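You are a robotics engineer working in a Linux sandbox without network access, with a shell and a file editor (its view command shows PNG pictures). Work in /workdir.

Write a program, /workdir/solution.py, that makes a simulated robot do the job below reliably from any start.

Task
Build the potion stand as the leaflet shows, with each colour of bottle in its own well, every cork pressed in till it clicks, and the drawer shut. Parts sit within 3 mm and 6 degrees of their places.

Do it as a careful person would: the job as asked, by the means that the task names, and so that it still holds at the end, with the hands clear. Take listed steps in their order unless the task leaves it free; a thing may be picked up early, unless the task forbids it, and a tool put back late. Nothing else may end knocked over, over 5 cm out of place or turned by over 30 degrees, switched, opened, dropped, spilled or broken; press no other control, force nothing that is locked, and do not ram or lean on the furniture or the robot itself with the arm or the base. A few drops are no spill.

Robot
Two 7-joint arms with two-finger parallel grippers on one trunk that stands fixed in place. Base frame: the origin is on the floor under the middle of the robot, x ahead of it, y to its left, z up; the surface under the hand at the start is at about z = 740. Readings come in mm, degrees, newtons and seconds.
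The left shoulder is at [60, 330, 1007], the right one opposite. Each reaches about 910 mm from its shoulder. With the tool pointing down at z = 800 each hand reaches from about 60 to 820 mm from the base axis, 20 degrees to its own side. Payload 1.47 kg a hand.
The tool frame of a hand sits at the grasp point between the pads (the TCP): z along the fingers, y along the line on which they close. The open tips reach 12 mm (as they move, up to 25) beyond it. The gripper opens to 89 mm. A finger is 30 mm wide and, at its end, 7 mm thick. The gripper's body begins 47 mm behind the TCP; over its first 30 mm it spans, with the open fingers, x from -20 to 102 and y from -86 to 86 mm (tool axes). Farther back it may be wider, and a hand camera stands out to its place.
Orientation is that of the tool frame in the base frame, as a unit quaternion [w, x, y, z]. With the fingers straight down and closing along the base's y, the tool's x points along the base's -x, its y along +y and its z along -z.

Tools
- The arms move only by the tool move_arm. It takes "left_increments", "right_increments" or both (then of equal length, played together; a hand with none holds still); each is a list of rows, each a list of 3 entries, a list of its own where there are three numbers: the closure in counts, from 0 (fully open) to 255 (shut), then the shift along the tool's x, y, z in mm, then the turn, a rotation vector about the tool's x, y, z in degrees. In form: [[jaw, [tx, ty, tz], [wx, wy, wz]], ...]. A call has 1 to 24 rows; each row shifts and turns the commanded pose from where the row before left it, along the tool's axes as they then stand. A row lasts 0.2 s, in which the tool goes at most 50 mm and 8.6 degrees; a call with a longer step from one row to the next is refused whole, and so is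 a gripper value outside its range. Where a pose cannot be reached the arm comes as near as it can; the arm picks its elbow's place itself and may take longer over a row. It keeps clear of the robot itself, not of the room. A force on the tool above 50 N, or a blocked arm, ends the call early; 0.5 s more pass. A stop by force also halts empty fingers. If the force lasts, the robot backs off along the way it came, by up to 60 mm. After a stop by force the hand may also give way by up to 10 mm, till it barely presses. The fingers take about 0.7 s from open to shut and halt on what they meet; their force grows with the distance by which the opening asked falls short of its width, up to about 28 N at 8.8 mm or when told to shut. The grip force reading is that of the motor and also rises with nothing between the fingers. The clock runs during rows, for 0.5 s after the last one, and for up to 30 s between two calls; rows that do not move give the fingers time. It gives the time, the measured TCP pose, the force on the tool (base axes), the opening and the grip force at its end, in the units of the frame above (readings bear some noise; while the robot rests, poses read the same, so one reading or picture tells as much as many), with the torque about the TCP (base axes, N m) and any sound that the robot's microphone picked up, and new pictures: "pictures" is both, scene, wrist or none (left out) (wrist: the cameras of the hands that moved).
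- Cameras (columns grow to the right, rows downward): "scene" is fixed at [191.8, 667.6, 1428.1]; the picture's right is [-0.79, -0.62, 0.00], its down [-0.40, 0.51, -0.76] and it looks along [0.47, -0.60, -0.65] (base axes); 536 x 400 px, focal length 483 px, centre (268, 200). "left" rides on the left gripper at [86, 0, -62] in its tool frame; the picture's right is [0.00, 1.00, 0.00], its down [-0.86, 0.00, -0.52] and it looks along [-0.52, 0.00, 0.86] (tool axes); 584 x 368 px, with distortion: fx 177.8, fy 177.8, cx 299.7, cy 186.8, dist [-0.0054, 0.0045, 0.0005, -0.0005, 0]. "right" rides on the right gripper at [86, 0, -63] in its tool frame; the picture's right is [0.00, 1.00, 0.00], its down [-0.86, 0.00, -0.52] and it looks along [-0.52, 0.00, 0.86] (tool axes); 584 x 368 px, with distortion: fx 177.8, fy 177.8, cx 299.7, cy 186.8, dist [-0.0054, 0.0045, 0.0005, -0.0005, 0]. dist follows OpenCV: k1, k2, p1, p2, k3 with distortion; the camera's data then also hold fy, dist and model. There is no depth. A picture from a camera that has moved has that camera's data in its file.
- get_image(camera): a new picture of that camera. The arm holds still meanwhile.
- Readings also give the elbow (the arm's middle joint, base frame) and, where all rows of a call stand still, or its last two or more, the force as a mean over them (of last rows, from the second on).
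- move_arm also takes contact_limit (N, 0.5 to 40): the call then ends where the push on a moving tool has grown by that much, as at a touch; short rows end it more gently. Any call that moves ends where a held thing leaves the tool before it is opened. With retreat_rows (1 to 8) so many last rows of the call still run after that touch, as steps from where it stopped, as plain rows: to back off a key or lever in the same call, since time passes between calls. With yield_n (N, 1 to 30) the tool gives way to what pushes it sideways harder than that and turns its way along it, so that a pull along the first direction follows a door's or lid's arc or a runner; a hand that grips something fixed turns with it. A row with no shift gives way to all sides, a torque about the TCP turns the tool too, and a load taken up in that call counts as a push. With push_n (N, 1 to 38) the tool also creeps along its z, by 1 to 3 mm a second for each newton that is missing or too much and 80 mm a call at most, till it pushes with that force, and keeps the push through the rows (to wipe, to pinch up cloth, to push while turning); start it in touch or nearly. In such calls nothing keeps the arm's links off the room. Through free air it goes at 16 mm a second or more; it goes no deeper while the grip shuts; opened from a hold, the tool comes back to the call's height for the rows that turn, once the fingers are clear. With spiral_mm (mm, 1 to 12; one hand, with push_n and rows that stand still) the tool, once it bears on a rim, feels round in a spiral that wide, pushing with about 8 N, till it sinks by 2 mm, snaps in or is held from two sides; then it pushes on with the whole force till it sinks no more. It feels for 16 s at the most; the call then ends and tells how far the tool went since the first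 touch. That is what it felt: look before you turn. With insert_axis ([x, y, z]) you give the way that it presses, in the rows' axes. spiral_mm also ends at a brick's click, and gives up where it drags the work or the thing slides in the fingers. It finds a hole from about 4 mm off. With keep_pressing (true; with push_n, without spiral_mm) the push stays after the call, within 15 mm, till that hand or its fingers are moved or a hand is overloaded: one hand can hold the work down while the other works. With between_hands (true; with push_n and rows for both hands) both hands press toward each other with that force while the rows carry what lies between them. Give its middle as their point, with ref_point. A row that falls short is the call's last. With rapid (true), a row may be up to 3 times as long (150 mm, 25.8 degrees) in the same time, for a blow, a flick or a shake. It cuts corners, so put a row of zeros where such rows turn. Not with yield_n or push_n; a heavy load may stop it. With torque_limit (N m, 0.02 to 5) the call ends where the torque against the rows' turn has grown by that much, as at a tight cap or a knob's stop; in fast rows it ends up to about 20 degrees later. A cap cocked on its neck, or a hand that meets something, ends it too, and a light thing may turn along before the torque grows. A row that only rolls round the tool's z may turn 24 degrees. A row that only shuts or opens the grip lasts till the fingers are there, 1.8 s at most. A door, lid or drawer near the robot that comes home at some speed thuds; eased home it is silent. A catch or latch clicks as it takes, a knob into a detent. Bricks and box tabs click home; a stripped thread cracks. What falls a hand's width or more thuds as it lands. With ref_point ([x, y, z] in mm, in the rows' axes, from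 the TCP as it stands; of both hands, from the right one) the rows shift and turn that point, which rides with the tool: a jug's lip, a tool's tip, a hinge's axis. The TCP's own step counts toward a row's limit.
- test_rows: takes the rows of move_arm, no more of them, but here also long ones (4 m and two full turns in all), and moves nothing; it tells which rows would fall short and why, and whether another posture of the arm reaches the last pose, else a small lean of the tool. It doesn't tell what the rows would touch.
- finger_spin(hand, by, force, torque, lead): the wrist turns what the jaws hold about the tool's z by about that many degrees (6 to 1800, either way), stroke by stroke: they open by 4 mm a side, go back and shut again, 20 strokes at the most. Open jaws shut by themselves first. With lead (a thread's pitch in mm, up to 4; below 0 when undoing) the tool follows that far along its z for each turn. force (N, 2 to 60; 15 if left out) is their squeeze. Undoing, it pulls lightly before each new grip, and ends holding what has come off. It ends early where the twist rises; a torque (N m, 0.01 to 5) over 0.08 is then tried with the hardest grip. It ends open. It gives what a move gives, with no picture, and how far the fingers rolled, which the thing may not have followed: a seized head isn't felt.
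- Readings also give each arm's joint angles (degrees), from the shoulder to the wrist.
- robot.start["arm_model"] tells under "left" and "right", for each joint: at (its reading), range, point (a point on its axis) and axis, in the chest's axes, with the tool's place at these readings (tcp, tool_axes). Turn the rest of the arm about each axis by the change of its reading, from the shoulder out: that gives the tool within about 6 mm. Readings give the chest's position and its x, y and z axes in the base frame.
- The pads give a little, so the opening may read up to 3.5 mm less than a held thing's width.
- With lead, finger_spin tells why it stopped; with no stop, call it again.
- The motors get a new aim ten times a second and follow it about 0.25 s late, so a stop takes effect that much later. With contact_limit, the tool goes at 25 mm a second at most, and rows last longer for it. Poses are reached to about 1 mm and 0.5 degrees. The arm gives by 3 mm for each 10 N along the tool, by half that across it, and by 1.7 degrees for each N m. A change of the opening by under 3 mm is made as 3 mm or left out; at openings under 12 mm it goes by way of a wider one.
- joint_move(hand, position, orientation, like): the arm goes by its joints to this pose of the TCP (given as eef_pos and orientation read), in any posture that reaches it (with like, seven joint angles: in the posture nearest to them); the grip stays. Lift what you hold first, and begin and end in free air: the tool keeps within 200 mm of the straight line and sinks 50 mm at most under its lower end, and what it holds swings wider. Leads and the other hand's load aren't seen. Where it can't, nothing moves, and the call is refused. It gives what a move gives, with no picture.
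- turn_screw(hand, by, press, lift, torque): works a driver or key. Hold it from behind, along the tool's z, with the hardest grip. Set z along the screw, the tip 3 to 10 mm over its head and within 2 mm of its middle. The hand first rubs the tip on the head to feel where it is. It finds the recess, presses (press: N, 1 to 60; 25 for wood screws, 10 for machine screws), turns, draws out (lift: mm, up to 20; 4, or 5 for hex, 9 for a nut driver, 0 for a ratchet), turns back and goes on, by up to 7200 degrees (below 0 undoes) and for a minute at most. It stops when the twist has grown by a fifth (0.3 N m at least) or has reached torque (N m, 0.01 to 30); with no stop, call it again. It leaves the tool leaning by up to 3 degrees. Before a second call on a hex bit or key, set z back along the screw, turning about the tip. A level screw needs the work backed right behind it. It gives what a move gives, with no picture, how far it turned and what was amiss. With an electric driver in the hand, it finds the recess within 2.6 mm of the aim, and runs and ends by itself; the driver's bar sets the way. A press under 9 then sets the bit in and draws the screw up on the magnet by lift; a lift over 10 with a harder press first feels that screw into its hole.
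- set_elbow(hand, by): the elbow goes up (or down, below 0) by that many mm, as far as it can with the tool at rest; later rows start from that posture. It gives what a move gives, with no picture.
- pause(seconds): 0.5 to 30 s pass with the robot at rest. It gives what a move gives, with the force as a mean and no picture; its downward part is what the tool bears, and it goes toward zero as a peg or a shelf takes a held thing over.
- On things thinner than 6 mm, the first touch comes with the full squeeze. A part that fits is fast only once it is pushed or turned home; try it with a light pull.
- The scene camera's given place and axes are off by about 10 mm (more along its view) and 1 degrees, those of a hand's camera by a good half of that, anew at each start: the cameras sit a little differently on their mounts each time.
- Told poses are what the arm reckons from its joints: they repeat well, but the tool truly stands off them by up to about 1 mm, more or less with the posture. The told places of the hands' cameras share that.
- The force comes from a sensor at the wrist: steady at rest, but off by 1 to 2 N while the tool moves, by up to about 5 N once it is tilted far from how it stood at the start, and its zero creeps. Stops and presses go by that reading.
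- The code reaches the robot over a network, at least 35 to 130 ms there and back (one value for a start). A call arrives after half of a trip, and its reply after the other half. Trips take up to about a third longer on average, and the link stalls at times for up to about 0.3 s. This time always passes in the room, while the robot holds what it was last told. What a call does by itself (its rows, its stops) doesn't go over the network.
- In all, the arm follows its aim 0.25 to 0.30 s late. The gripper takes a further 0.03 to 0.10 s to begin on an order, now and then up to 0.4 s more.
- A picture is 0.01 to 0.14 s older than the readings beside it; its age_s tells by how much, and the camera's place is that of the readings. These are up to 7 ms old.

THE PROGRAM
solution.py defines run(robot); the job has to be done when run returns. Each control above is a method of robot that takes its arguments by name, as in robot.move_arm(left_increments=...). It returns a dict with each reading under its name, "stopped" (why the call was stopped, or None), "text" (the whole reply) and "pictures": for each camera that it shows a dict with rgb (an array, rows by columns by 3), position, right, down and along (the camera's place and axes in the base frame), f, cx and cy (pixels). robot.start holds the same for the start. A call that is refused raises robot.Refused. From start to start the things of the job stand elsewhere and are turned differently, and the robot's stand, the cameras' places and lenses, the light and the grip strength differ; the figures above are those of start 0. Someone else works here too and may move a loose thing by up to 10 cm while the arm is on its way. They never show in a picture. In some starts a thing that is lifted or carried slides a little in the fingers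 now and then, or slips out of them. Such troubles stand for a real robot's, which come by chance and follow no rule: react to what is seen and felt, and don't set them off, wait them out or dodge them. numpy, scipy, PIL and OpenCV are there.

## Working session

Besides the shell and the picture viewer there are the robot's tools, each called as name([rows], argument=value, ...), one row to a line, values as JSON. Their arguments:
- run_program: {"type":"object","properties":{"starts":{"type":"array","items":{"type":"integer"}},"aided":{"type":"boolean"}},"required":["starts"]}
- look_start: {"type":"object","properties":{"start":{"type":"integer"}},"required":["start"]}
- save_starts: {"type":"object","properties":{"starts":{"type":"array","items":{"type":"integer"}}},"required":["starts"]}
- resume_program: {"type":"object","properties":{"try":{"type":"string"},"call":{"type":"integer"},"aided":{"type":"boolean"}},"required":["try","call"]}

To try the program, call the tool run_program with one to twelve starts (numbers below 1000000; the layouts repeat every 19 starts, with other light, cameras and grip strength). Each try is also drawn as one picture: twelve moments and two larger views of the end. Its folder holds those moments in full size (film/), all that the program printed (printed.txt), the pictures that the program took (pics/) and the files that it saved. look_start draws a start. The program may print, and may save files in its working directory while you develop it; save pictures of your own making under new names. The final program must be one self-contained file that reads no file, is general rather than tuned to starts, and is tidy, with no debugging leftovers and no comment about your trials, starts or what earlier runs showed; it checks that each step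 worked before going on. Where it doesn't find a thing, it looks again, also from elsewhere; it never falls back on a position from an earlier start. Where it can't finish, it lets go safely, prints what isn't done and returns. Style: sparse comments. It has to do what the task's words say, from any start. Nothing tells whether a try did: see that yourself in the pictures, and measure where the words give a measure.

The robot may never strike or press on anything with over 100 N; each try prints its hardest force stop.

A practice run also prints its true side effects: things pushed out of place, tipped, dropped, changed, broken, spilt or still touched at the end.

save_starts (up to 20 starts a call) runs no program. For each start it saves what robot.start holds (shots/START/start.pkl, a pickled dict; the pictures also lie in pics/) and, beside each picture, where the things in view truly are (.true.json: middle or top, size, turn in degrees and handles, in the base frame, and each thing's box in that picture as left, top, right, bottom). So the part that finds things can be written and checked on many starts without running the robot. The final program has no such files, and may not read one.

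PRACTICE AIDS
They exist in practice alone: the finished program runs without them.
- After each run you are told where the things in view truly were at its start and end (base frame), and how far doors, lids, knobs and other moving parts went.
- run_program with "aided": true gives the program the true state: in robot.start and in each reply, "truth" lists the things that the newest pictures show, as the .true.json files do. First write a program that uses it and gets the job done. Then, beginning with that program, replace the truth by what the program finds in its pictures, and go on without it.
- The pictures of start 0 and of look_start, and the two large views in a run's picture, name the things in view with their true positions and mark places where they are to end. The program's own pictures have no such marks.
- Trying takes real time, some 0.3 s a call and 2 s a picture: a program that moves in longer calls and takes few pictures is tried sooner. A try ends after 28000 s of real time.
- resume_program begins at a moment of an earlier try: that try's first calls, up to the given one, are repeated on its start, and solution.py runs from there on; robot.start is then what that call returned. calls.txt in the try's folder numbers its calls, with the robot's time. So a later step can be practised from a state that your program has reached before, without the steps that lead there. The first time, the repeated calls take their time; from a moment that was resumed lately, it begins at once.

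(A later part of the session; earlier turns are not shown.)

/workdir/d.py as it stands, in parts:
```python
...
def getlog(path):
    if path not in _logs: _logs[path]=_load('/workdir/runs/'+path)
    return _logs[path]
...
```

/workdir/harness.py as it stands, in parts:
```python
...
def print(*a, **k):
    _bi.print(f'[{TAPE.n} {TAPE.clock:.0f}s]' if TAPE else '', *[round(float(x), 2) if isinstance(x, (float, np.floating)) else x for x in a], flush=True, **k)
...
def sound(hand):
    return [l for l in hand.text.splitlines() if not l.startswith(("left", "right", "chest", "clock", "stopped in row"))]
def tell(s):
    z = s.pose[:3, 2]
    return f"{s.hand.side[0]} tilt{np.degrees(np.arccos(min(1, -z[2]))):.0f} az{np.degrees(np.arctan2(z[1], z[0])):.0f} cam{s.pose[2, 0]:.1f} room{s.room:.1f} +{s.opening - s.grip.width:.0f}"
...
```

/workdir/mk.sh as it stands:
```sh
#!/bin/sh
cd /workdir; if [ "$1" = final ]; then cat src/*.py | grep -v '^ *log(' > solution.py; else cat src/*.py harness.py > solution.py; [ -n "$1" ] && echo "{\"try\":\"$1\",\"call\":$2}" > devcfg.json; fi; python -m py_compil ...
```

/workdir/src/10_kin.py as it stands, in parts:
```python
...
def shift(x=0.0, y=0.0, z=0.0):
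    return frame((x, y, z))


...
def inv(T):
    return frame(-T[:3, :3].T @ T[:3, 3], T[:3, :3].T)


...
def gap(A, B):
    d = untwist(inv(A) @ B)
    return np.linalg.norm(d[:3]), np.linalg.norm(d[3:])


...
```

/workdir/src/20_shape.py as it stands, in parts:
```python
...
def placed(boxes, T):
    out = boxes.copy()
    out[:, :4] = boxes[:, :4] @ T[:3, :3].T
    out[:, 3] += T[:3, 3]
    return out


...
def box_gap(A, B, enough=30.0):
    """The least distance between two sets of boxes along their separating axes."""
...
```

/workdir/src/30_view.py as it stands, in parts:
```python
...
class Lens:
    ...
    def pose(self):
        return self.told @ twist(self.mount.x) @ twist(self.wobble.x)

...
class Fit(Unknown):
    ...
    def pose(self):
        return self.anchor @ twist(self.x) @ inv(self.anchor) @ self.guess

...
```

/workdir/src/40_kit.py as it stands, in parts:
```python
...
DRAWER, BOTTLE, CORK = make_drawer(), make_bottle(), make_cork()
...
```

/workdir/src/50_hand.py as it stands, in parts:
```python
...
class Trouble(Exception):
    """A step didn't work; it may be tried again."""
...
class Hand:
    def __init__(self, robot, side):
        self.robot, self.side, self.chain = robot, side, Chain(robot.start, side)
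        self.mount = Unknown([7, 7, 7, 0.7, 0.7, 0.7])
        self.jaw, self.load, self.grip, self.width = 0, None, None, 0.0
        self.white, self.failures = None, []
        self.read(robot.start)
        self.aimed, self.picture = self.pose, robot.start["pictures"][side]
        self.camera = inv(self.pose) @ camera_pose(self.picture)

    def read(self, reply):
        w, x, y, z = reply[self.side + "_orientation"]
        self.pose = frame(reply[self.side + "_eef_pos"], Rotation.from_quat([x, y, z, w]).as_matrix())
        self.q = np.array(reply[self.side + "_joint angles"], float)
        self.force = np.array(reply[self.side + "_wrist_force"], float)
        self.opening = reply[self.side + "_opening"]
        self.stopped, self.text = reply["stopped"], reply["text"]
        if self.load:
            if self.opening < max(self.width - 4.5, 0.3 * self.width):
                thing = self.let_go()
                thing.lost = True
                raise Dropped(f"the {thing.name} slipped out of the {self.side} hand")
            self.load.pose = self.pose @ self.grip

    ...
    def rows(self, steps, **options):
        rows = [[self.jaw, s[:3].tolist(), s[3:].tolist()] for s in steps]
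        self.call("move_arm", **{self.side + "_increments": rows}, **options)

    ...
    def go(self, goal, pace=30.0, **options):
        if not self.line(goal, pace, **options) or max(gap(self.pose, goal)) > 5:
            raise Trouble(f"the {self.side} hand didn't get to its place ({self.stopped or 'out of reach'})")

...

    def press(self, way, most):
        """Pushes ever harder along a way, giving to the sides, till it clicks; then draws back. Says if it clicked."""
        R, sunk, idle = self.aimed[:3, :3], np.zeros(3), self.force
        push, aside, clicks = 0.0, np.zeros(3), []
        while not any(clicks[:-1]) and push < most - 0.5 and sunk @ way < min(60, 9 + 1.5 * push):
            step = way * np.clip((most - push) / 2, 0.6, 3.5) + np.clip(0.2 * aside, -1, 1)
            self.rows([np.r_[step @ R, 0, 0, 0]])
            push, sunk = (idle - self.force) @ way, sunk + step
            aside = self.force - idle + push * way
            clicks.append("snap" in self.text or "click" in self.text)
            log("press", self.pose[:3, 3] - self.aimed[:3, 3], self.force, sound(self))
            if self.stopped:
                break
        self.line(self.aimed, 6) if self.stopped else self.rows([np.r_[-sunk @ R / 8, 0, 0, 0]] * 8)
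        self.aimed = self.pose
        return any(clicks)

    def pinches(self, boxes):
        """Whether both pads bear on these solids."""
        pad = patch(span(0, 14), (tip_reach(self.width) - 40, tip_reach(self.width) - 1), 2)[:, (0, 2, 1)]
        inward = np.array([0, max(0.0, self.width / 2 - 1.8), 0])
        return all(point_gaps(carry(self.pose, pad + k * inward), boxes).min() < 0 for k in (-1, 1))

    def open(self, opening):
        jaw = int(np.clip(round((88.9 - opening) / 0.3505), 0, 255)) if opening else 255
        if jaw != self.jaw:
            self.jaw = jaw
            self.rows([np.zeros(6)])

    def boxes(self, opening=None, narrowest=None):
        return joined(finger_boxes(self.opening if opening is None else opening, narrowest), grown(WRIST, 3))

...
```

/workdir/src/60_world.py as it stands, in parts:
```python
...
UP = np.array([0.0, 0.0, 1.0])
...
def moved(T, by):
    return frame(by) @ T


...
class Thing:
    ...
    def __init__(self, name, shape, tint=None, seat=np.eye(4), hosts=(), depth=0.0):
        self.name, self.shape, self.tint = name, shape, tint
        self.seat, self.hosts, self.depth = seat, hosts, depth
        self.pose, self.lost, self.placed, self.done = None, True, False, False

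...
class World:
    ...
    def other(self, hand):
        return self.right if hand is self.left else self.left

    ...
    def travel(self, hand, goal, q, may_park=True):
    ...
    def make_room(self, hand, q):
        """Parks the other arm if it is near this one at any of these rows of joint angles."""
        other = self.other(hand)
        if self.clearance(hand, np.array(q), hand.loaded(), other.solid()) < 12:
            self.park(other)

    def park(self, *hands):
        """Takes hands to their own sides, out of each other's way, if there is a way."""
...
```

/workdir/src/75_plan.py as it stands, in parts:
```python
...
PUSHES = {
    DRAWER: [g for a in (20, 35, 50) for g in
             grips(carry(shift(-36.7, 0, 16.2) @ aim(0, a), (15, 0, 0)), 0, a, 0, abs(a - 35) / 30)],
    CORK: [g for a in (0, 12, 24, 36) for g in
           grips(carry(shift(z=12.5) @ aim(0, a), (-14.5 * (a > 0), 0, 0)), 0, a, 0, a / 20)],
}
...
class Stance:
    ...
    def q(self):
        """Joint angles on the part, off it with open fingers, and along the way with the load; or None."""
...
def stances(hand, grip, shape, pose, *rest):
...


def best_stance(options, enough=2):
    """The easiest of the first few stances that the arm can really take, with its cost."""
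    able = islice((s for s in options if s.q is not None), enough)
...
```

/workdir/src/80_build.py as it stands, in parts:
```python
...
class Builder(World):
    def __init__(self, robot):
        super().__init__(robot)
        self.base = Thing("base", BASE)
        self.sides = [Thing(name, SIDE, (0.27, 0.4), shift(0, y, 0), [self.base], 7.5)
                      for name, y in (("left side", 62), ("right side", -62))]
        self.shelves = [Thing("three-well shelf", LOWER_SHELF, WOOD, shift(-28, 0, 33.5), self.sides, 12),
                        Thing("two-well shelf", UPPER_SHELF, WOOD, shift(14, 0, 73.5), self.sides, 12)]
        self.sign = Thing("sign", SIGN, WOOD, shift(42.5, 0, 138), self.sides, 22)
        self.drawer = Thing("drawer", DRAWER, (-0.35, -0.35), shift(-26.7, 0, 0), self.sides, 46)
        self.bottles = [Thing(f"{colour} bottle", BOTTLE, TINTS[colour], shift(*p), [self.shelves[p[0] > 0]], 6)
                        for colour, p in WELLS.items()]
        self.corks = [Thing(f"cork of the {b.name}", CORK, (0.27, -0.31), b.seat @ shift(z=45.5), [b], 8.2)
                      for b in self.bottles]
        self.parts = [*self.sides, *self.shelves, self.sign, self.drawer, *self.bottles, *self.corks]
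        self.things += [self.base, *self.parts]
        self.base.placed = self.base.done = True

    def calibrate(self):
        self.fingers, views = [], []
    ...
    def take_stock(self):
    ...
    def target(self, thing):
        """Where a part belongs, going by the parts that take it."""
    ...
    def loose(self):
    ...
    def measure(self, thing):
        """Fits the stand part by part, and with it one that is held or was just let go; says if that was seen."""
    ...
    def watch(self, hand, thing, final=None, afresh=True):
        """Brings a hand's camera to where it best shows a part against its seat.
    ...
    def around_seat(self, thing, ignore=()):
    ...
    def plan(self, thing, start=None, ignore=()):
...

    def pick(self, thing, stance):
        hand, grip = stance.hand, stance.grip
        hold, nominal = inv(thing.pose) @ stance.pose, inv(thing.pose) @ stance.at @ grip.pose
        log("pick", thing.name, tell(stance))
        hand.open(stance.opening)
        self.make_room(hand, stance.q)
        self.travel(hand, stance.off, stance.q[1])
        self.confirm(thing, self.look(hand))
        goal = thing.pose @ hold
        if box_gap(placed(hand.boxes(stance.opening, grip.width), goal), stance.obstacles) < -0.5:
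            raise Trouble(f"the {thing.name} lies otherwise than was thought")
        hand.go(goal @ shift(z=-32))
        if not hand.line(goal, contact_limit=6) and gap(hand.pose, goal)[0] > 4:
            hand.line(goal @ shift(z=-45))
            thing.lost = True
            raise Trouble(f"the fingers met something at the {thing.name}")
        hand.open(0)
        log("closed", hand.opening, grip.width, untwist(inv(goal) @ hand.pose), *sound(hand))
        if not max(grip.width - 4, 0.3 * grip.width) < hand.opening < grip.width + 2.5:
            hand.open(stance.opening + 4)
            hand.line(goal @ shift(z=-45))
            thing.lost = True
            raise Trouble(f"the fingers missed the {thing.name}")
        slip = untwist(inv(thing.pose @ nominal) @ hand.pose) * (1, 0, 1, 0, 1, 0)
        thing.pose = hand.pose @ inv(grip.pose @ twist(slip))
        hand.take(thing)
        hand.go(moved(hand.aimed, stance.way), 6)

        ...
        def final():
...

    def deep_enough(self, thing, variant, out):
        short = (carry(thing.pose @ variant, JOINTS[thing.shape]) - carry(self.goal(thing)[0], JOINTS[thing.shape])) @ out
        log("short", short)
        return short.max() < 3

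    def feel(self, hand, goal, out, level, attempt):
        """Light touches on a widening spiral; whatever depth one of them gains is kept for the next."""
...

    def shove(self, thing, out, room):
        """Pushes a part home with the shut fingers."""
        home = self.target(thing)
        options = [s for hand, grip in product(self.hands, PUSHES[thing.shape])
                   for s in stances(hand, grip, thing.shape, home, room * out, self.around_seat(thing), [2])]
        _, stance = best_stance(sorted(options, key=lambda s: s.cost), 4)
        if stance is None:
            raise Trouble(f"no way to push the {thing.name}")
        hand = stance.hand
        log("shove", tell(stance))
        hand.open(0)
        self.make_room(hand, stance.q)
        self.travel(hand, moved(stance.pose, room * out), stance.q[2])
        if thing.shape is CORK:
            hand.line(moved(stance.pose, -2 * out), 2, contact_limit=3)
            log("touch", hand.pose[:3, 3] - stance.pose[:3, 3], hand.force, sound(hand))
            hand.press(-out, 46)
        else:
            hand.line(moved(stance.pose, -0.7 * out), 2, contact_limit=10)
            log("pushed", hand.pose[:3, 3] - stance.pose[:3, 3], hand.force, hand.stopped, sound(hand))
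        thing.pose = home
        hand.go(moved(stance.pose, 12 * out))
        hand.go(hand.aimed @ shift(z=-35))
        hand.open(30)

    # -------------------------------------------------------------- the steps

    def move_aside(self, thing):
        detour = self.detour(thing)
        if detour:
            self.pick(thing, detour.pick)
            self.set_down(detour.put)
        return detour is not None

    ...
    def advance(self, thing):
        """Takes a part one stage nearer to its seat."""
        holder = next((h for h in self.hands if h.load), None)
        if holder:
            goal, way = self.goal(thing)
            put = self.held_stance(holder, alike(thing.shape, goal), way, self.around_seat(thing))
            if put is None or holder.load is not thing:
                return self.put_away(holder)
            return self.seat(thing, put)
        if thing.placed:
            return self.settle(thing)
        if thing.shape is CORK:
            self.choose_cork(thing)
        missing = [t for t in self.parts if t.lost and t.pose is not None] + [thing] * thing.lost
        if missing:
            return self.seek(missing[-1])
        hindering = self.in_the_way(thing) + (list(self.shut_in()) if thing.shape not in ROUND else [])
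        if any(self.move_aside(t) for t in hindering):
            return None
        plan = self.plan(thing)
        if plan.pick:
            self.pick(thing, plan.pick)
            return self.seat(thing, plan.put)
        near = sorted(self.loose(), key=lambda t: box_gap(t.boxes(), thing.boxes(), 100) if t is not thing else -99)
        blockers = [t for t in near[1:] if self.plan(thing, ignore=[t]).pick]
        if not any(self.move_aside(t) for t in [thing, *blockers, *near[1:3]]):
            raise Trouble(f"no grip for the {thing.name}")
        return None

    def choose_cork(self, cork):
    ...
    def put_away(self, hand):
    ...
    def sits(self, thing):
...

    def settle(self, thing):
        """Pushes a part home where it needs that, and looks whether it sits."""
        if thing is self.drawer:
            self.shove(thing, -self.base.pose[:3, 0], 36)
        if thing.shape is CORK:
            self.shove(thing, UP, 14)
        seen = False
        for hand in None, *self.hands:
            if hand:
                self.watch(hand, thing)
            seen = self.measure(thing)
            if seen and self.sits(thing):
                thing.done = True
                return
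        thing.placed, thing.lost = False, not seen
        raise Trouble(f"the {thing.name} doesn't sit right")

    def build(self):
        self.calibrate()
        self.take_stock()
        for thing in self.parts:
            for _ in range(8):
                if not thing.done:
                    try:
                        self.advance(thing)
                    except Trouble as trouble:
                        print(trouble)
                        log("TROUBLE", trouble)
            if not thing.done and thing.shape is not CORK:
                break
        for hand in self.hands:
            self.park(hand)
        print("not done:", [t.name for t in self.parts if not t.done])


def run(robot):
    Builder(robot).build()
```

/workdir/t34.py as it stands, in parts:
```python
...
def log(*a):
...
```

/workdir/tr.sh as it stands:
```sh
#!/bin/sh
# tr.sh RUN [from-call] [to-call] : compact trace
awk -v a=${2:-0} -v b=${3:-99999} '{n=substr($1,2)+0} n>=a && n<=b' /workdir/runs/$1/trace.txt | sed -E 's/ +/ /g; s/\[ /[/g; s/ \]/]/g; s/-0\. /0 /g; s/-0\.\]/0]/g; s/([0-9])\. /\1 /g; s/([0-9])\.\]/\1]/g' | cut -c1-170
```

View /workdir/v/a.png

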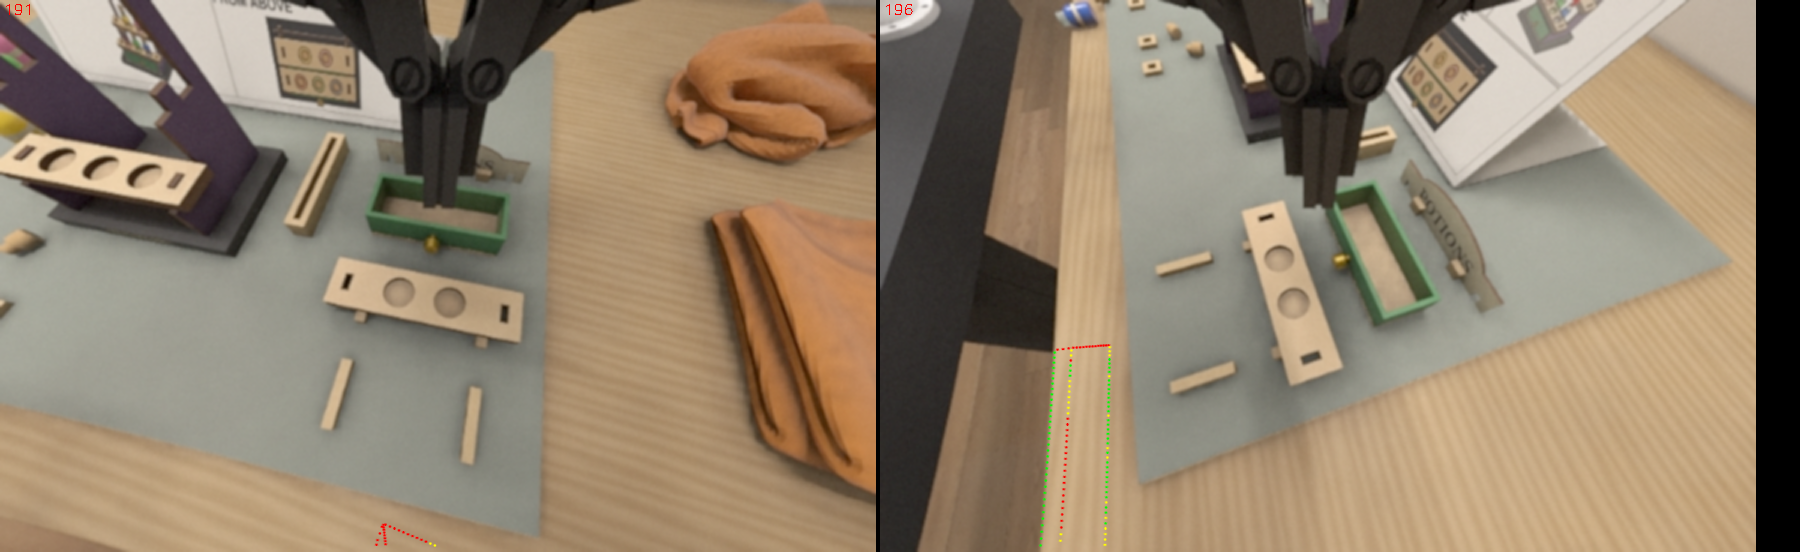

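```bash
cd /workdir && python - <<'E'
p='src/50_hand.py'; s=open(p).read()
a=s.index("    def press(self"); b=s.index("    def pinches(self")
s=s[:a]+'''    def press(self, way, most):
        """Pushes ever harder along a way, giving to the sides, till a step after a click; then draws back."""
        R, sunk, idle, clicks = self.aimed[:3, :3], np.zeros(3), self.force, self.clicks
        push, aside = 0.0, np.zeros(3)
        for _ in range(20):
            clicked, step = self.clicks > clicks, way * np.clip((most - push) / 2, 0.6, 3.5) + np.clip(0.2 * aside, -1, 1)
            self.rows([np.r_[step @ R, 0, 0, 0]])
            push, sunk = (idle - self.force) @ way, sunk + step
            aside = self.force - idle + push * way
            log("press", self.pose[:3, 3] - self.aimed[:3, 3], self.force, self.clicks - clicks)
            if clicked or self.stopped or push > most - 0.5:
                break
        if not self.stopped:
            self.rows([np.r_[-sunk @ R / 8, 0, 0, 0]] * 8)
        self.aimed = self.pose

'''+s[b:]
s=s.replace("self.white, self.failures = None, []","self.white, self.failures, self.clicks = None, [], 0")
s=s.replace("""        self.stopped, self.text = reply["stopped"], reply["text"]
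""","""        self.stopped = reply["stopped"]
        self.clicks += any(line.startswith("heard") and ("snap" in line or "click" in line)
                           for line in reply["text"].splitlines())
        self.text = reply["text"]  # DEV
""")
open(p,'w').write(s)

p='src/80_build.py'; s=open(p).read()
s=s.replace("""        self.base.placed = self.base.done = True
""","""        self.base.placed = self.base.done = True
        self.stance = None
""")
s=s.replace("""        log("pick", thing.name, tell(stance))
        hand.open(stance.opening)
        self.make_room(hand, stance.q)
        self.travel(hand, stance.off, stance.q[1])
""","""        log("pick", thing.name, tell(stance))
        hand.open(stance.opening)
        self.approach(stance, stance.off, stance.q[1])
""")
s=s.replace("""    def pick(self, thing, stance):
""","""    def approach(self, stance, pose, q):
        self.stance = stance
        self.make_room(stance.hand, stance.q)
        self.travel(stance.hand, pose, q)

    def pick(self, thing, stance):
""")
s=s.replace("""        self.make_room(hand, stance.q)
        self.travel(hand, moved(goal, stance.way), stance.q[2])
""","""        self.approach(stance, moved(goal, stance.way), stance.q[2])
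""")
a=s.index("        self.make_room(hand, stance.q)\n        self.travel(hand, *((before"); b=s.index("    def deep_enough")
s=s[:a]+'''        self.approach(stance, *((before, stance.q[2]) if higher is None else (moved(before, 15 * UP), higher)))
        for attempt in range(6):
            if attempt % 2 == 0:
                self.watch(self.other(hand), thing, final(), afresh=attempt > 0)
            if not self.measure(thing):
                self.watch(self.other(hand), thing, final())
                self.measure(thing)
            for _ in range(3):
                if box_gap(placed(hand.boxes(), final()), self.around_seat(thing)) < -1:
                    raise Trouble(f"the {thing.name} has shifted too far in the fingers")
                hover = moved(final(), (engaged + 4) * out)
                distance, angle = gap(hand.pose, hover)
                if distance < 2.5 and angle < 1.5:
                    break
                if distance > 8:
                    hand.go(moved(hover, 7 * out), 5, contact_limit=6)
                hand.line(hover, 3, contact_limit=4)
                self.measure(thing)
            if self.feel(hand, final(), out, engaged, attempt):
                if not self.measure(thing) or self.deep_enough(thing, inv(variant), out):
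                    return
            hand.go(moved(hand.aimed, (engaged + 4 - (hand.aimed - final())[:3, 3] @ out) * out), 5)
        raise Trouble(f"the {thing.name} won't go in")

'''+s[b:]
a=s.index("    def shove(self"); b=s.index("    # -------------------------------------------------------------- the steps")
s=s[:a]+'''    def shove(self, thing, out, room):
        """Pushes a part home with the shut fingers; says if it clicked."""
        options = [s for hand, grip in product(self.hands, PUSHES[thing.shape])
                   for s in stances(hand, grip, thing.shape, self.target(thing), room * out, self.around_seat(thing), [2])]
        _, stance = best_stance(sorted(options, key=lambda s: s.cost), 4)
        if stance is None:
            raise Trouble(f"no way to push the {thing.name}")
        hand, clicks = stance.hand, stance.hand.clicks
        log("shove", tell(stance))
        hand.open(0)
        self.approach(stance, moved(stance.pose, room * out), stance.q[2])
        if thing is self.drawer:
            hand.line(moved(stance.pose, -0.7 * out), 2, contact_limit=10)
            log("pushed", hand.pose[:3, 3] - stance.pose[:3, 3], hand.force, hand.stopped, sound(hand))
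        elif not hand.line(moved(stance.pose, -6 * out), 2, contact_limit=3) and gap(hand.pose, stance.pose)[0] < 7:
            log("touch", hand.pose[:3, 3] - stance.pose[:3, 3], hand.force, sound(hand))
            hand.press(-out, 46)
        hand.go(moved(stance.pose, 12 * out))
        hand.go(hand.aimed @ shift(z=-35))
        hand.open(30)
        return hand.clicks > clicks

'''+s[b:]
s=s.replace("""        near = sorted(self.loose(), key=lambda t: box_gap(t.boxes(), thing.boxes(), 100) if t is not thing else -99)
        blockers = [t for t in near[1:] if self.plan(thing, ignore=[t]).pick]
        if not any(self.move_aside(t) for t in [thing, *blockers, *near[1:3]]):
            raise Trouble(f"no grip for the {thing.name}")
        return None
""","""        near = [t for t in self.loose() if t is not thing and box_gap(t.boxes(), thing.boxes(), 61) < 60]
        if not self.move_aside(thing) and not any(self.move_aside(t) for t in sorted(
                near, key=lambda t: box_gap(t.boxes(), thing.boxes(), 61))[:2]):
            thing.lost, thing.tries = True, thing.tries + 3
            raise Trouble(f"no grip for the {thing.name}")
        return None
""")
a=s.index("    def settle(self"); b=s.index("def run(robot)")
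s=s[:a]+'''    def settle(self, thing):
        """Pushes a part home where it needs that, and checks that it sits."""
        if thing is self.drawer:
            self.shove(thing, -self.base.pose[:3, 0], 36)
        if thing.shape is CORK and self.shove(thing, UP, 14):
            thing.pose, thing.done = self.target(thing), True
            return
        for hand in None, *self.hands:
            if hand:
                self.watch(hand, thing)
            seen = self.measure(thing)
            if seen and self.sits(thing):
                thing.done = thing.shape is not CORK
                thing.tries += 2 * (not thing.done)
                return
        thing.placed, thing.lost = seen and thing is self.drawer, not seen
        raise Trouble(f"the {thing.name} doesn't sit right")

    def finish(self, thing):
        while not thing.done and thing.tries < 12 and all(host.done for host in thing.hosts):
            thing.tries, self.stance = thing.tries + 1, None
            try:
                self.advance(thing)
            except Trouble as trouble:
                print(trouble)
                log("TROUBLE", trouble)
                if self.stance:
                    self.stance.hand.failures.append(self.stance.pose)

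    def build(self):
        self.calibrate()
        self.take_stock()
        for thing in self.parts:
            self.finish(thing)
        for hand in self.hands:
            if hand.load:
                with suppress(Trouble):
                    self.put_away(hand)
        self.park(*self.hands, *self.hands)
        print("not done:", [t.name for t in self.parts if not t.done])


'''+s[b:]
open(p,'w').write(s)
p='src/60_world.py'; s=open(p).read()
s=s.replace("self.pose, self.lost, self.placed, self.done = None, True, False, False","self.pose, self.lost, self.placed, self.done, self.tries = None, True, False, False, 0")
open(p,'w').write(s)
E
sed -i "s/grep -v '^ \*log('/grep -v -E '^ *log\\\\(|# DEV'/" mk.sh; cat mk.sh; ./mk.sh; nproc; free -g | head -2
```

```text
#!/bin/sh
cd /workdir; if [ "$1" = final ]; then cat src/*.py | grep -v -E '^ *log\(|# DEV' > solution.py; else cat src/*.py harness.py > solution.py; [ -n "$1" ] && echo "{\"try\":\"$1\",\"call\":$2}" > devcfg.json; fi; python -m py_compile solution.py
2
               total        used        free      shared  buff/cache   available
Mem:               3           0           3           0           0           3
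```

run_program(starts=[0,2,3,5,7,8])

```text
start 0: the program ran to its end; ended at 1222 s after 827 calls; force stops 0; side effects: none; picture: runs/020_start0/film.png
truly, at the start (base frame, mm): potion stand base middle [675.0, 23.0, 757.0], turned -87.0 degrees; stepped side middle [698.0, 159.0, 830.0], turned 3.0 degrees; stepped side middle [711.0, -110.0, 830.0], turned 3.0 degrees; three-well shelf middle [542.0, -244.0, 760.0], turned -87.0 degrees; two-well shelf middle [617.0, -240.0, 760.0], turned -87.0 degrees; potions sign middle [767.0, -228.0, 766.0], turned -87.0 degrees; herb drawer middle [520.0, -57.0, 762.0], turned 59.0 degrees; potion bottle middle [580.0, 221.0, 769.0], turned 6.0 degrees; potion bottle middle [767.0, 275.0, 769.0], turned -134.0 degrees; potion bottle middle [639.0, 240.0, 769.0], turned -83.0 degrees; potion bottle middle [428.0, 313.0, 751.0], turned 98.0 degrees; potion bottle middle [500.0, 190.0, 769.0], turned 74.0 degrees; cork middle [738.0, 208.0, 753.0], turned 105.0 degrees; cork middle [611.0, 397.0, 747.0], turned 108.0 degrees; cork middle [700.0, 394.0, 748.0], turned 38.0 degrees; cork middle [467.0, 356.0, 753.0], turned -101.0 degrees
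truly, at the end (base frame, mm): potion stand base middle [676.0, 24.0, 757.0], turned -87.0 degrees; stepped side middle [673.0, 86.0, 836.0], turned 3.0 degrees; stepped side middle [680.0, -38.0, 836.0], turned 3.0 degrees; three-well shelf middle [649.0, 22.0, 799.0], turned -87.0 degrees; two-well shelf middle [691.0, 25.0, 839.0], turned -87.0 degrees; potions sign middle [719.0, 26.0, 917.0], turned -87.0 degrees; herb drawer middle [642.0, 23.0, 776.0], turned -87.0 degrees; potion bottle middle [647.0, 58.0, 821.0], turned 44.0 degrees; potion bottle middle [649.0, 22.0, 821.0], turned -118.0 degrees; potion bottle middle [651.0, -14.0, 821.0], turned 22.0 degrees; potion bottle middle [690.0, 45.0, 861.0], turned -91.0 degrees; potion bottle middle [692.0, 5.0, 861.0], turned 174.0 degrees; cork middle [651.0, -14.0, 847.0], turned 165.0 degrees; cork middle [647.0, 58.0, 847.0], turned -13.0 degrees; cork middle [649.0, 22.0, 847.0], turned -161.0 degrees; cork middle [692.0, 5.0, 887.0], turned -160.0 degrees
[313 497s] the right hand didn't get to its place (out of reach)
[497 749s] the cork of the yellow bottle isn't where it was
[685 1013s] the fingers missed the cork of the red bottle
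[697 1036s] the cork of the red bottle isn't where it was
[827 1222s] not done: []
[827 1222s] real time 1436.42 cpu 184.1

start 2: the program ran to its end; ended at 1113 s after 756 calls; force stops 0; side effects: none; picture: runs/020_start2/film.png
truly, at the start (base frame, mm): potion stand base middle [480.0, -121.0, 757.0], turned -89.0 degrees; stepped side middle [506.0, 15.0, 830.0], turned 1.0 degrees; stepped side middle [513.0, -255.0, 830.0], turned 1.0 degrees; three-well shelf middle [341.0, -384.0, 760.0], turned -89.0 degrees; two-well shelf middle [416.0, -382.0, 760.0], turned -89.0 degrees; potions sign middle [566.0, -374.0, 766.0], turned -89.0 degrees; herb drawer middle [491.0, -375.0, 762.0], turned -89.0 degrees; potion bottle middle [397.0, 12.0, 769.0], turned 151.0 degrees; potion bottle middle [283.0, 161.0, 769.0], turned -64.0 degrees; potion bottle middle [247.0, 22.0, 751.0], turned -91.0 degrees; potion bottle middle [312.0, 267.0, 763.0], turned 169.0 degrees; potion bottle middle [284.0, 220.0, 769.0], turned -146.0 degrees; cork middle [413.0, 223.0, 753.0], turned -11.0 degrees; cork middle [501.0, 169.0, 753.0], turned 61.0 degrees; cork middle [366.0, 117.0, 753.0], turned -151.0 degrees; cork middle [589.0, 141.0, 753.0], turned 46.0 degrees
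truly, at the end (base frame, mm): potion stand base middle [482.0, -120.0, 757.0], turned -89.0 degrees; stepped side middle [480.0, -58.0, 836.0], turned 1.0 degrees; stepped side middle [483.0, -182.0, 836.0], turned 1.0 degrees; three-well shelf middle [454.0, -120.0, 799.0], turned 91.0 degrees; two-well shelf middle [496.0, -119.0, 839.0], turned 91.0 degrees; herb drawer middle [448.0, -120.0, 776.0], turned -89.0 degrees; potion bottle middle [454.0, -84.0, 821.0], turned -87.0 degrees; potion bottle middle [455.0, -120.0, 821.0], turned -111.0 degrees; potion bottle middle [455.0, -156.0, 821.0], turned 111.0 degrees; potion bottle middle [496.0, -99.0, 861.0], turned 82.0 degrees; potion bottle middle [497.0, -139.0, 861.0], turned 135.0 degrees; cork middle [455.0, -156.0, 847.0], turned -82.0 degrees; cork middle [455.0, -120.0, 847.0], turned -155.0 degrees; cork middle [454.0, -84.0, 847.0], turned -160.0 degrees; folded orange t-shirt middle [445.0, -722.0, 771.0], turned -89.0 degrees; folded orange t-shirt middle [455.0, -718.0, 750.0], turned -91.0 degrees
[704 1039s] the right hand didn't get to its place (out of reach)
[756 1113s] not done: []
[756 1113s] real time 1295.66 cpu 169.0

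start 3: the program ran to its end; ended at 1149 s after 763 calls; force stops 4, the hardest at 61 N; side effects: none; picture: runs/020_start3/film.png
truly, at the start (base frame, mm): potion stand base middle [508.0, 25.0, 757.0], turned -94.0 degrees; stepped side middle [548.0, 157.0, 830.0], turned -4.0 degrees; stepped side middle [527.0, -112.0, 830.0], turned -4.0 degrees; three-well shelf middle [343.0, -223.0, 760.0], turned -94.0 degrees; two-well shelf middle [418.0, -229.0, 760.0], turned -94.0 degrees; potions sign middle [567.0, -235.0, 766.0], turned -94.0 degrees; herb drawer middle [493.0, -229.0, 762.0], turned -94.0 degrees; potion bottle middle [469.0, 424.0, 751.0], turned -7.0 degrees; potion bottle middle [454.0, 281.0, 769.0], turned 134.0 degrees; potion bottle middle [597.0, 217.0, 769.0], turned -163.0 degrees; potion bottle middle [388.0, 378.0, 769.0], turned 135.0 degrees; potion bottle middle [477.0, 216.0, 769.0], turned -43.0 degrees; cork middle [424.0, 191.0, 753.0], turned -2.0 degrees; cork middle [338.0, 297.0, 753.0], turned 16.0 degrees; cork middle [378.0, 317.0, 753.0], turned 90.0 degrees; cork middle [595.0, 355.0, 753.0], turned -42.0 degrees
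truly, at the end (base frame, mm): potion stand base middle [485.0, -6.0, 757.0], turned -100.0 degrees; stepped side middle [495.0, 56.0, 836.0], turned -10.0 degrees; stepped side middle [473.0, -65.0, 844.0], turned -10.0 degrees; three-well shelf middle [457.0, 0.0, 803.0], turned -100.0 degrees; two-well shelf middle [498.0, -7.0, 843.0], turned -100.0 degrees; potions sign middle [522.0, -7.0, 899.0], turned -96.0 degrees; herb drawer middle [423.0, 6.0, 776.0], turned -100.0 degrees; potion bottle middle [343.0, 40.0, 769.0], turned -83.0 degrees; potion bottle middle [544.0, 264.0, 769.0], turned -158.0 degrees; potion bottle middle [329.0, -81.0, 769.0], turned -71.0 degrees; potion bottle middle [378.0, 10.0, 757.0], turned -125.0 degrees; potion bottle middle [369.0, -104.0, 769.0], turned 79.0 degrees; cork middle [507.0, -174.0, 754.0], turned -135.0 degrees; cork middle [378.0, 316.0, 754.0], turned 90.0 degrees; cork middle [595.0, 354.0, 754.0], turned -41.0 degrees; cork middle [342.0, 74.0, 754.0], turned 63.0 degrees
dings are from after the stop); the commanded pose is now the measured one)
[384 571s] the left hand didn't get to its place (out of reach)
[385 574s] the left hand didn't get to its place (out of reach)
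[402 605s] the green bottle isn't where it was
[425 642s] the left hand didn't get to its place (out of reach)
[426 643s] the left hand didn't get to its place (out of reach)
[427 644s] the left hand didn't get to its place (out of reach)
[428 645s] the left hand didn't get to its place (out of reach)
[429 646s] the left hand didn't get to its place (out of reach)
[430 648s] the left hand didn't get to its place (out of reach)
[431 649s] the left hand didn't get to its place (out of reach)
[432 651s] the left hand didn't get to its place (out of reach)
[458 702s] the left hand didn't get to its place (out of reach)
[459 704s] the left hand didn't get to its place (out of reach)
[469 715s] the left hand didn't get to its place (out of reach)
[470 717s] the left hand didn't get to its place (out of reach)
[484 738s] the left hand didn't get to its place (out of reach)
[485 740s] the left hand didn't get to its place (out of reach)
[499 756s] the left hand didn't get to its place (out of reach)
[500 758s] the left hand didn't get to its place (out of reach)
[510 769s] the left hand didn't get to its place (out of reach)
[511 771s] the left hand didn't get to its place (out of reach)
[543 822s] the left hand didn't get to its place (out of reach)
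[548 828s] the stand isn't where it was
[551 830s] the stand isn't where it was
[554 832s] the stand isn't where it was
[557 834s] the stand isn't where it was
[560 836s] the stand isn't where it was
[563 838s] the stand isn't where it was
[566 841s] the stand isn't where it was
[569 843s] the stand isn't where it was
[570 846s] the left hand didn't get to its place (out of reach)
[599 898s] the stand isn't where it was
[614 918s] the stand isn't where it was
[634 950s] the stand isn't where it was
[639 960s] the left hand didn't get to its place (out of reach)
[654 984s] the stand isn't where it was
[674 1018s] the stand isn't where it was
[700 1056s] the stand isn't where it was
[715 1075s] the stand isn't where it was
[735 1109s] the stand isn't where it was
[763 1149s] not done: ['pink bottle', 'green bottle', 'red bottle', 'blue bottle', 'cork of the yellow bottle', 'cork of the pink bottle', 'cork of the green bottle', 'cork of the red bottle', 'cork of the blue bottle']
[763 1149s] real time 1592.55 cpu 194.79

start 5: the program ran to its end; ended at 803 s after 492 calls; force stops 0; side effects: none; picture: runs/020_start5/film.png
truly, at the start (base frame, mm): potion stand base middle [529.0, 72.0, 757.0], turned -91.0 degrees; stepped side middle [561.0, 207.0, 830.0], turned -1.0 degrees; stepped side middle [556.0, -63.0, 830.0], turned -1.0 degrees; three-well shelf middle [378.0, -185.0, 760.0], turned -91.0 degrees; two-well shelf middle [453.0, -186.0, 760.0], turned -91.0 degrees; potions sign middle [603.0, -184.0, 766.0], turned -91.0 degrees; herb drawer middle [520.0, -143.0, 762.0], turned -95.0 degrees; potion bottle middle [453.0, 195.0, 769.0], turned -25.0 degrees; potion bottle middle [414.0, 283.0, 769.0], turned -132.0 degrees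; potion bottle middle [542.0, 335.0, 769.0], turned 174.0 degrees; potion bottle middle [567.0, 389.0, 769.0], turned -99.0 degrees; potion bottle middle [376.0, 427.0, 769.0], turned -162.0 degrees; cork middle [338.0, 257.0, 753.0], turned 35.0 degrees; cork middle [497.0, 249.0, 753.0], turned -14.0 degrees; cork middle [638.0, 390.0, 754.0], turned -85.0 degrees; cork middle [578.0, 442.0, 750.0], turned 69.0 degrees
truly, at the end (base frame, mm): potion stand base middle [530.0, 72.0, 757.0], turned -91.0 degrees; stepped side middle [531.0, 134.0, 836.0], turned -1.0 degrees; stepped side middle [529.0, 10.0, 836.0], turned -1.0 degrees; three-well shelf middle [378.0, -184.0, 760.0], turned -92.0 degrees; two-well shelf middle [544.0, 71.0, 839.0], turned -91.0 degrees; potions sign middle [573.0, 71.0, 917.0], turned -91.0 degrees; herb drawer middle [496.0, 72.0, 776.0], turned -91.0 degrees; potion bottle middle [453.0, 195.0, 769.0], turned -25.0 degrees; potion bottle middle [414.0, 283.0, 769.0], turned -132.0 degrees; potion bottle middle [542.0, 335.0, 769.0], turned 174.0 degrees; potion bottle middle [545.0, 91.0, 861.0], turned -36.0 degrees; potion bottle middle [544.0, 51.0, 861.0], turned -4.0 degrees; cork middle [338.0, 257.0, 753.0], turned 35.0 degrees; cork middle [544.0, 51.0, 887.0], turned -132.0 degrees; cork middle [638.0, 390.0, 754.0], turned -85.0 degrees; cork middle [578.0, 442.0, 750.0], turned 69.0 degrees
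[181 301s] the three-well shelf slipped out of the left hand
[192 318s] no grip for the three-well shelf
[197 352s] no grip for the three-well shelf
[492 803s] not done: ['three-well shelf', 'green bottle', 'red bottle', 'blue bottle', 'cork of the green bottle', 'cork of the red bottle', 'cork of the blue bottle']
[492 803s] real time 1105.36 cpu 262.19

start 7: the program ran to its end; ended at 1151 s after 681 calls; force stops 0; side effects: none; picture: runs/020_start7/film.png
truly, at the start (base frame, mm): potion stand base middle [664.0, -57.0, 757.0], turned -91.0 degrees; stepped side middle [697.0, 77.0, 830.0], turned -1.0 degrees; stepped side middle [690.0, -193.0, 830.0], turned -1.0 degrees; three-well shelf middle [512.0, -313.0, 760.0], turned -91.0 degrees; two-well shelf middle [587.0, -315.0, 760.0], turned -91.0 degrees; potions sign middle [737.0, -314.0, 766.0], turned -91.0 degrees; herb drawer middle [662.0, -312.0, 762.0], turned -91.0 degrees; potion bottle middle [622.0, 156.0, 769.0], turned 142.0 degrees; potion bottle middle [793.0, 270.0, 769.0], turned -11.0 degrees; potion bottle middle [526.0, 128.0, 769.0], turned -114.0 degrees; potion bottle middle [519.0, 332.0, 751.0], turned -4.0 degrees; potion bottle middle [734.0, 278.0, 769.0], turned -57.0 degrees; cork middle [433.0, 231.0, 747.0], turned 154.0 degrees; cork middle [753.0, 43.0, 753.0], turned -28.0 degrees; cork middle [606.0, 79.0, 753.0], turned -146.0 degrees; cork middle [742.0, 141.0, 753.0], turned -2.0 degrees
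truly, at the end (base frame, mm): potion stand base middle [666.0, -56.0, 757.0], turned -92.0 degrees; stepped side middle [668.0, 6.0, 836.0], turned -2.0 degrees; stepped side middle [664.0, -118.0, 836.0], turned -2.0 degrees; three-well shelf middle [638.0, -55.0, 799.0], turned 88.0 degrees; two-well shelf middle [624.0, -166.0, 760.0], turned -178.0 degrees; potions sign middle [708.0, -57.0, 917.0], turned -92.0 degrees; herb drawer middle [632.0, -55.0, 776.0], turned -92.0 degrees; potion bottle middle [639.0, -19.0, 821.0], turned 85.0 degrees; potion bottle middle [639.0, -54.0, 821.0], turned -11.0 degrees; potion bottle middle [637.0, -90.0, 821.0], turned 125.0 degrees; potion bottle middle [519.0, 332.0, 751.0], turned -4.0 degrees; potion bottle middle [734.0, 278.0, 769.0], turned -57.0 degrees; cork middle [639.0, -54.0, 847.0], turned -166.0 degrees; cork middle [573.0, -194.0, 753.0], turned 45.0 degrees; cork middle [606.0, 77.0, 754.0], turned -75.0 degrees; cork middle [743.0, 140.0, 754.0], turned -37.0 degrees
[221 376s] the two-well shelf slipped out of the right hand
[227 389s] no grip for the two-well shelf
[233 430s] no grip for the two-well shelf
[429 773s] the cork of the green bottle isn't where it was
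[593 995s] the cork of the blue bottle isn't where it was
[610 1025s] the cork of the blue bottle isn't where it was
[627 1057s] the cork of the blue bottle lies otherwise than was thought
[634 1074s] the cork of the blue bottle isn't where it was
[650 1098s] the cork of the blue bottle isn't where it was
[661 1116s] the cork of the blue bottle isn't where it was
[676 1143s] the cork of the blue bottle isn't where it was
[681 1151s] not done: ['two-well shelf', 'yellow bottle', 'pink bottle', 'cork of the yellow bottle', 'cork of the pink bottle', 'cork of the blue bottle']
[681 1151s] real time 1371.23 cpu 264.71

start 8: the program ran to its end; ended at 1384 s after 923 calls; force stops 0; side effects: none; picture: runs/020_start8/film.png
truly, at the start (base frame, mm): potion stand base middle [440.0, -63.0, 757.0], turned -89.0 degrees; stepped side middle [468.0, 72.0, 830.0], turned 1.0 degrees; stepped side middle [472.0, -198.0, 830.0], turned 1.0 degrees; three-well shelf middle [299.0, -325.0, 760.0], turned -89.0 degrees; two-well shelf middle [374.0, -324.0, 760.0], turned -89.0 degrees; potions sign middle [524.0, -317.0, 766.0], turned -89.0 degrees; herb drawer middle [308.0, -152.0, 762.0], turned 84.0 degrees; potion bottle middle [291.0, 129.0, 769.0], turned 177.0 degrees; potion bottle middle [477.0, 197.0, 769.0], turned 114.0 degrees; potion bottle middle [254.0, 324.0, 751.0], turned -180.0 degrees; potion bottle middle [242.0, 137.0, 769.0], turned 68.0 degrees; potion bottle middle [354.0, 312.0, 763.0], turned 180.0 degrees; cork middle [372.0, 48.0, 753.0], turned -95.0 degrees; cork middle [406.0, 226.0, 753.0], turned 163.0 degrees; cork middle [528.0, 260.0, 753.0], turned -41.0 degrees; cork middle [485.0, 274.0, 753.0], turned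 -89.0 degrees
truly, at the end (base frame, mm): potion stand base middle [441.0, -63.0, 757.0], turned -89.0 degrees; stepped side middle [441.0, 0.0, 836.0], turned 1.0 degrees; stepped side middle [443.0, -124.0, 836.0], turned 1.0 degrees; three-well shelf middle [414.0, -62.0, 799.0], turned 91.0 degrees; two-well shelf middle [456.0, -62.0, 839.0], turned 91.0 degrees; potions sign middle [484.0, -62.0, 917.0], turned -89.0 degrees; herb drawer middle [411.0, -63.0, 776.0], turned 91.0 degrees; potion bottle middle [414.0, -26.0, 821.0], turned 137.0 degrees; potion bottle middle [415.0, -62.0, 821.0], turned 30.0 degrees; potion bottle middle [415.0, -98.0, 821.0], turned 106.0 degrees; potion bottle middle [456.0, -42.0, 861.0], turned 67.0 degrees; potion bottle middle [457.0, -82.0, 861.0], turned 6.0 degrees; cork middle [414.0, -26.0, 847.0], turned 156.0 degrees; cork middle [415.0, -62.0, 847.0], turned -174.0 degrees; cork middle [415.0, -98.0, 847.0], turned -166.0 degrees; cork middle [456.0, -42.0, 887.0], turned -147.0 degrees
[284 467s] the drawer isn't where it was
[346 570s] the drawer doesn't sit right
[373 613s] the drawer doesn't sit right
[403 663s] the drawer doesn't sit right
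[753 1133s] the cork of the green bottle isn't where it was
[923 1384s] not done: []
[923 1384s] real time 1541.99 cpu 231.85
```

```bash
cd /workdir
cat > calls.py <<'E'
exec(open('/workdir/d.py').read())
L=getlog(sys.argv[1])
for n in range(int(sys.argv[2]),int(sys.argv[3])+1):
    nm,k,r=L[n]
    if nm=='get_image': continue
    if isinstance(r,str): _bi.print(n,nm,'REFUSED',r[:150]); continue
    sd=k.get('hand') or next((s for s in ('left','right') if s+'_increments' in k),None)
    if sd is None: continue
    f=lambda a:' '.join(f'{x:.0f}' for x in a)
    ex=[l[:110] for l in r['text'].splitlines() if not l.startswith(('left','right','chest','clock','stops so'))]
    _bi.print(n,f"{r['clock']:.0f}s",nm[:5],sd[0],len(k.get(sd+'_increments',[])),'p',f(r[sd+'_eef_pos']),'F',f(r[sd+'_wrist_force']),'o',r[sd+'_opening'],'q',f(r[sd+'_joint angles']),*ex)
E
python calls.py 020_start5 177 181; python calls.py 020_start7 216 221; ./tr.sh 020_start3 355 386 | grep -v part; python calls.py 020_start3 362 386
```

```text
178 296s move_ l 1 p 378 -185 812 F 0 -0 0 o 54.0 q 58 36 -0 93 0 51 147
179 298s move_ l 2 p 378 -184 780 F 0 -0 0 o 54.0 q 59 39 -0 94 0 48 147
180 300s move_ l 1 p 378 -184 780 F 0 0 0 o 38.1 q 59 39 -0 94 0 48 147
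181 301s move_ l 5 p 378 -184 807 F 0 -0 -0 o 2.5 q 59 36 -1 93 0 50 147 stopped in row 5 (left hand): the held thing left the tool; the commanded pose is now the measured one
216 366s move_ r 1 p 587 -316 813 F 0 0 0 o 54.2 q 2 22 -0 115 0 42 -87
217 368s move_ r 2 p 587 -316 780 F 0 0 0 o 54.2 q 2 26 0 115 0 38 -87
218 369s move_ r 1 p 587 -316 780 F 1 -0 0 o 38.1 q 2 26 0 115 0 38 -87
219 371s move_ r 5 p 587 -316 806 F 0 0 -0 o 38.1 q 1 23 0 115 0 42 -87
220 373s move_ r 2 p 586 -316 856 F 0 0 -0 o 38.1 q 1 18 0 113 0 49 -87
221 376s joint r 0 p 622 -184 908 F 0 -1 -0 o 0.0 q 14 24 1 95 -0 61 22 heard: thud stopped (right hand): the held thing left the tool; the commanded pose is now the measured one
[358 532s] measure 0.74 1916 0.7 112 [0.3 0 0.6 0 0.1 0.1] [0.5 0 -0.4 0.2 -0.2 0.1]
[358 532s] sits yellow bottle [0.5 0 -0.3 0.2 -0.1 -0.1]
[358 532s] pick pink bottle l tilt20 az-122 cam-0.3 room7.4 +16
[363 543s] confirm 0.74 89 [-0.3 -1.1 0.2 0.1 0 0]
[366 547s] closed 23.7 23.2 [-0.1 -0.2 0.2 -0.1 -0.1 0.2]
[367 548s] insert l tilt20 az-8 cam-0.3 room1.5 +9
[373 561s] TROUBLE the left hand didn't get to its place (out of reach)
[373 561s] insert l tilt20 az-8 cam-0.3 room1.2 +9
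[374 562s] TROUBLE the left hand didn't get to its place (stopped in row 1 (left hand): the force on the tool passed its limit at 50 N (the readings are from after the st
[374 562s] insert l tilt20 az-8 cam-0.3 room1.2 +9
[375 563s] TROUBLE the left hand didn't get to its place (out of reach)
[375 563s] insert l tilt20 az-8 cam-0.3 room1.2 +9
[376 564s] TROUBLE the left hand didn't get to its place (out of reach)
[376 564s] insert l tilt20 az-8 cam-0.3 room1.2 +9
[377 565s] TROUBLE the left hand didn't get to its place (stopped in row 1 (left hand): the force on the tool passed its limit at 61 N (the readings are from after the st
[377 565s] insert l tilt20 az-8 cam-0.3 room1.2 +9
[378 566s] TROUBLE the left hand didn't get to its place (out of reach)
[378 566s] insert l tilt20 az-8 cam-0.3 room1.2 +9
[379 566s] TROUBLE the left hand didn't get to its place (out of reach)
[379 566s] insert l tilt20 az-8 cam-0.3 room1.2 +9
[380 568s] TROUBLE the left hand didn't get to its place (stopped in row 1 (left hand): the force on the tool passed its limit at 60 N (the readings are from after the st
[380 568s] insert l tilt20 az-8 cam-0.3 room1.2 +9
[381 568s] TROUBLE the left hand didn't get to its place (out of reach)
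[381 568s] insert l tilt20 az-8 cam-0.3 room1.2 +9
[382 569s] TROUBLE the left hand didn't get to its place (out of reach)
[382 569s] insert l tilt20 az-8 cam-0.3 room1.2 +9
[383 570s] TROUBLE the left hand didn't get to its place (stopped in row 1 (left hand): the force on the tool passed its limit at 59 N (the readings are from after the st
[383 570s] insert l tilt20 az-8 cam-0.3 room1.2 +9
[384 571s] TROUBLE the left hand didn't get to its place (out of reach)
[384 571s] set down l tilt20 az90 cam-0.3 room8.0 +9 [338.2 38.3 746.5]
[385 574s] TROUBLE the left hand didn't get to its place (out of reach)
[385 574s] set down l tilt20 az0 cam-0.3 room8.0 +9 [368.9 -104.5 746.5]
364 544s move_ l 1 p 487 231 818 F 0 0 -0 o 39.7 q 8 14 -2 126 23 52 47
365 546s move_ l 2 p 481 222 788 F 0 0 -0 o 39.7 q 8 17 -1 128 25 47 46
366 547s move_ l 1 p 482 222 788 F 0 -0 -0 o 23.7 q 8 17 -1 128 25 47 46
367 548s move_ l 5 p 482 222 814 F 0 0 -1 o 23.7 q 8 14 -1 127 24 51 48
368 551s joint r 0 p 231 -560 1087 F 0 -0 -0 o 30.1 q -55 -37 1 130 0 88 -54
370 554s move_ l 2 p 482 222 864 F 0 0 -1 o 23.7 q 8 8 -2 125 21 58 51
371 558s joint l 0 p 448 5 974 F 0 2 2 o 23.7 q 32 -4 11 126 -16 42 -134 heard: thud
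373 561s move_ l 4 p 520 8 922 F -0 8 12 o 23.7 q 29 10 9 119 -19 35 -136
374 562s move_ l 1 p 523 9 928 F -1 5 5 o 23.7 q 28 9 9 120 -19 34 -137 stopped in row 1 (left hand): the force on the tool passed its limit at 50 N (the readings are from after the 
375 563s move_ l 1 p 524 8 928 F -1 13 22 o 23.7 q 29 9 8 119 -20 34 -136
376 564s move_ l 1 p 523 9 926 F 2 22 38 o 23.7 q 29 9 8 119 -20 34 -135
377 565s move_ l 1 p 524 9 928 F -1 3 3 o 23.7 q 28 9 9 119 -20 34 -136 stopped in row 1 (left hand): the force on the tool passed its limit at 61 N (the readings are from after the 
378 566s move_ l 1 p 524 9 927 F 3 11 20 o 23.7 q 28 9 9 119 -19 35 -136
379 566s move_ l 1 p 524 8 926 F 3 21 37 o 23.7 q 28 9 9 119 -20 34 -136
380 568s move_ l 1 p 524 8 929 F -1 4 4 o 23.7 q 27 9 10 119 -19 34 -136 stopped in row 1 (left hand): the force on the tool passed its limit at 60 N (the readings are from after the 
381 568s move_ l 1 p 524 9 927 F 2 12 20 o 23.7 q 27 9 10 119 -20 34 -136
382 569s move_ l 1 p 524 9 926 F 4 20 36 o 23.7 q 27 10 10 119 -20 35 -136
383 570s move_ l 1 p 523 9 928 F -1 4 3 o 23.7 q 27 9 10 119 -20 35 -136 stopped in row 1 (left hand): the force on the tool passed its limit at 59 N (the readings are from after the 
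384 571s move_ l 1 p 524 9 927 F 2 12 20 o 23.7 q 27 9 10 119 -21 35 -134
385 574s move_ l 4 p 519 3 1020 F -0 -1 -1 o 23.7 q 27 4 13 109 -15 51 -140
386 576s joint l 0 p 361 -105 869 F -1 -1 -1 o 23.7 q 54 13 6 121 -30 40 -97
```

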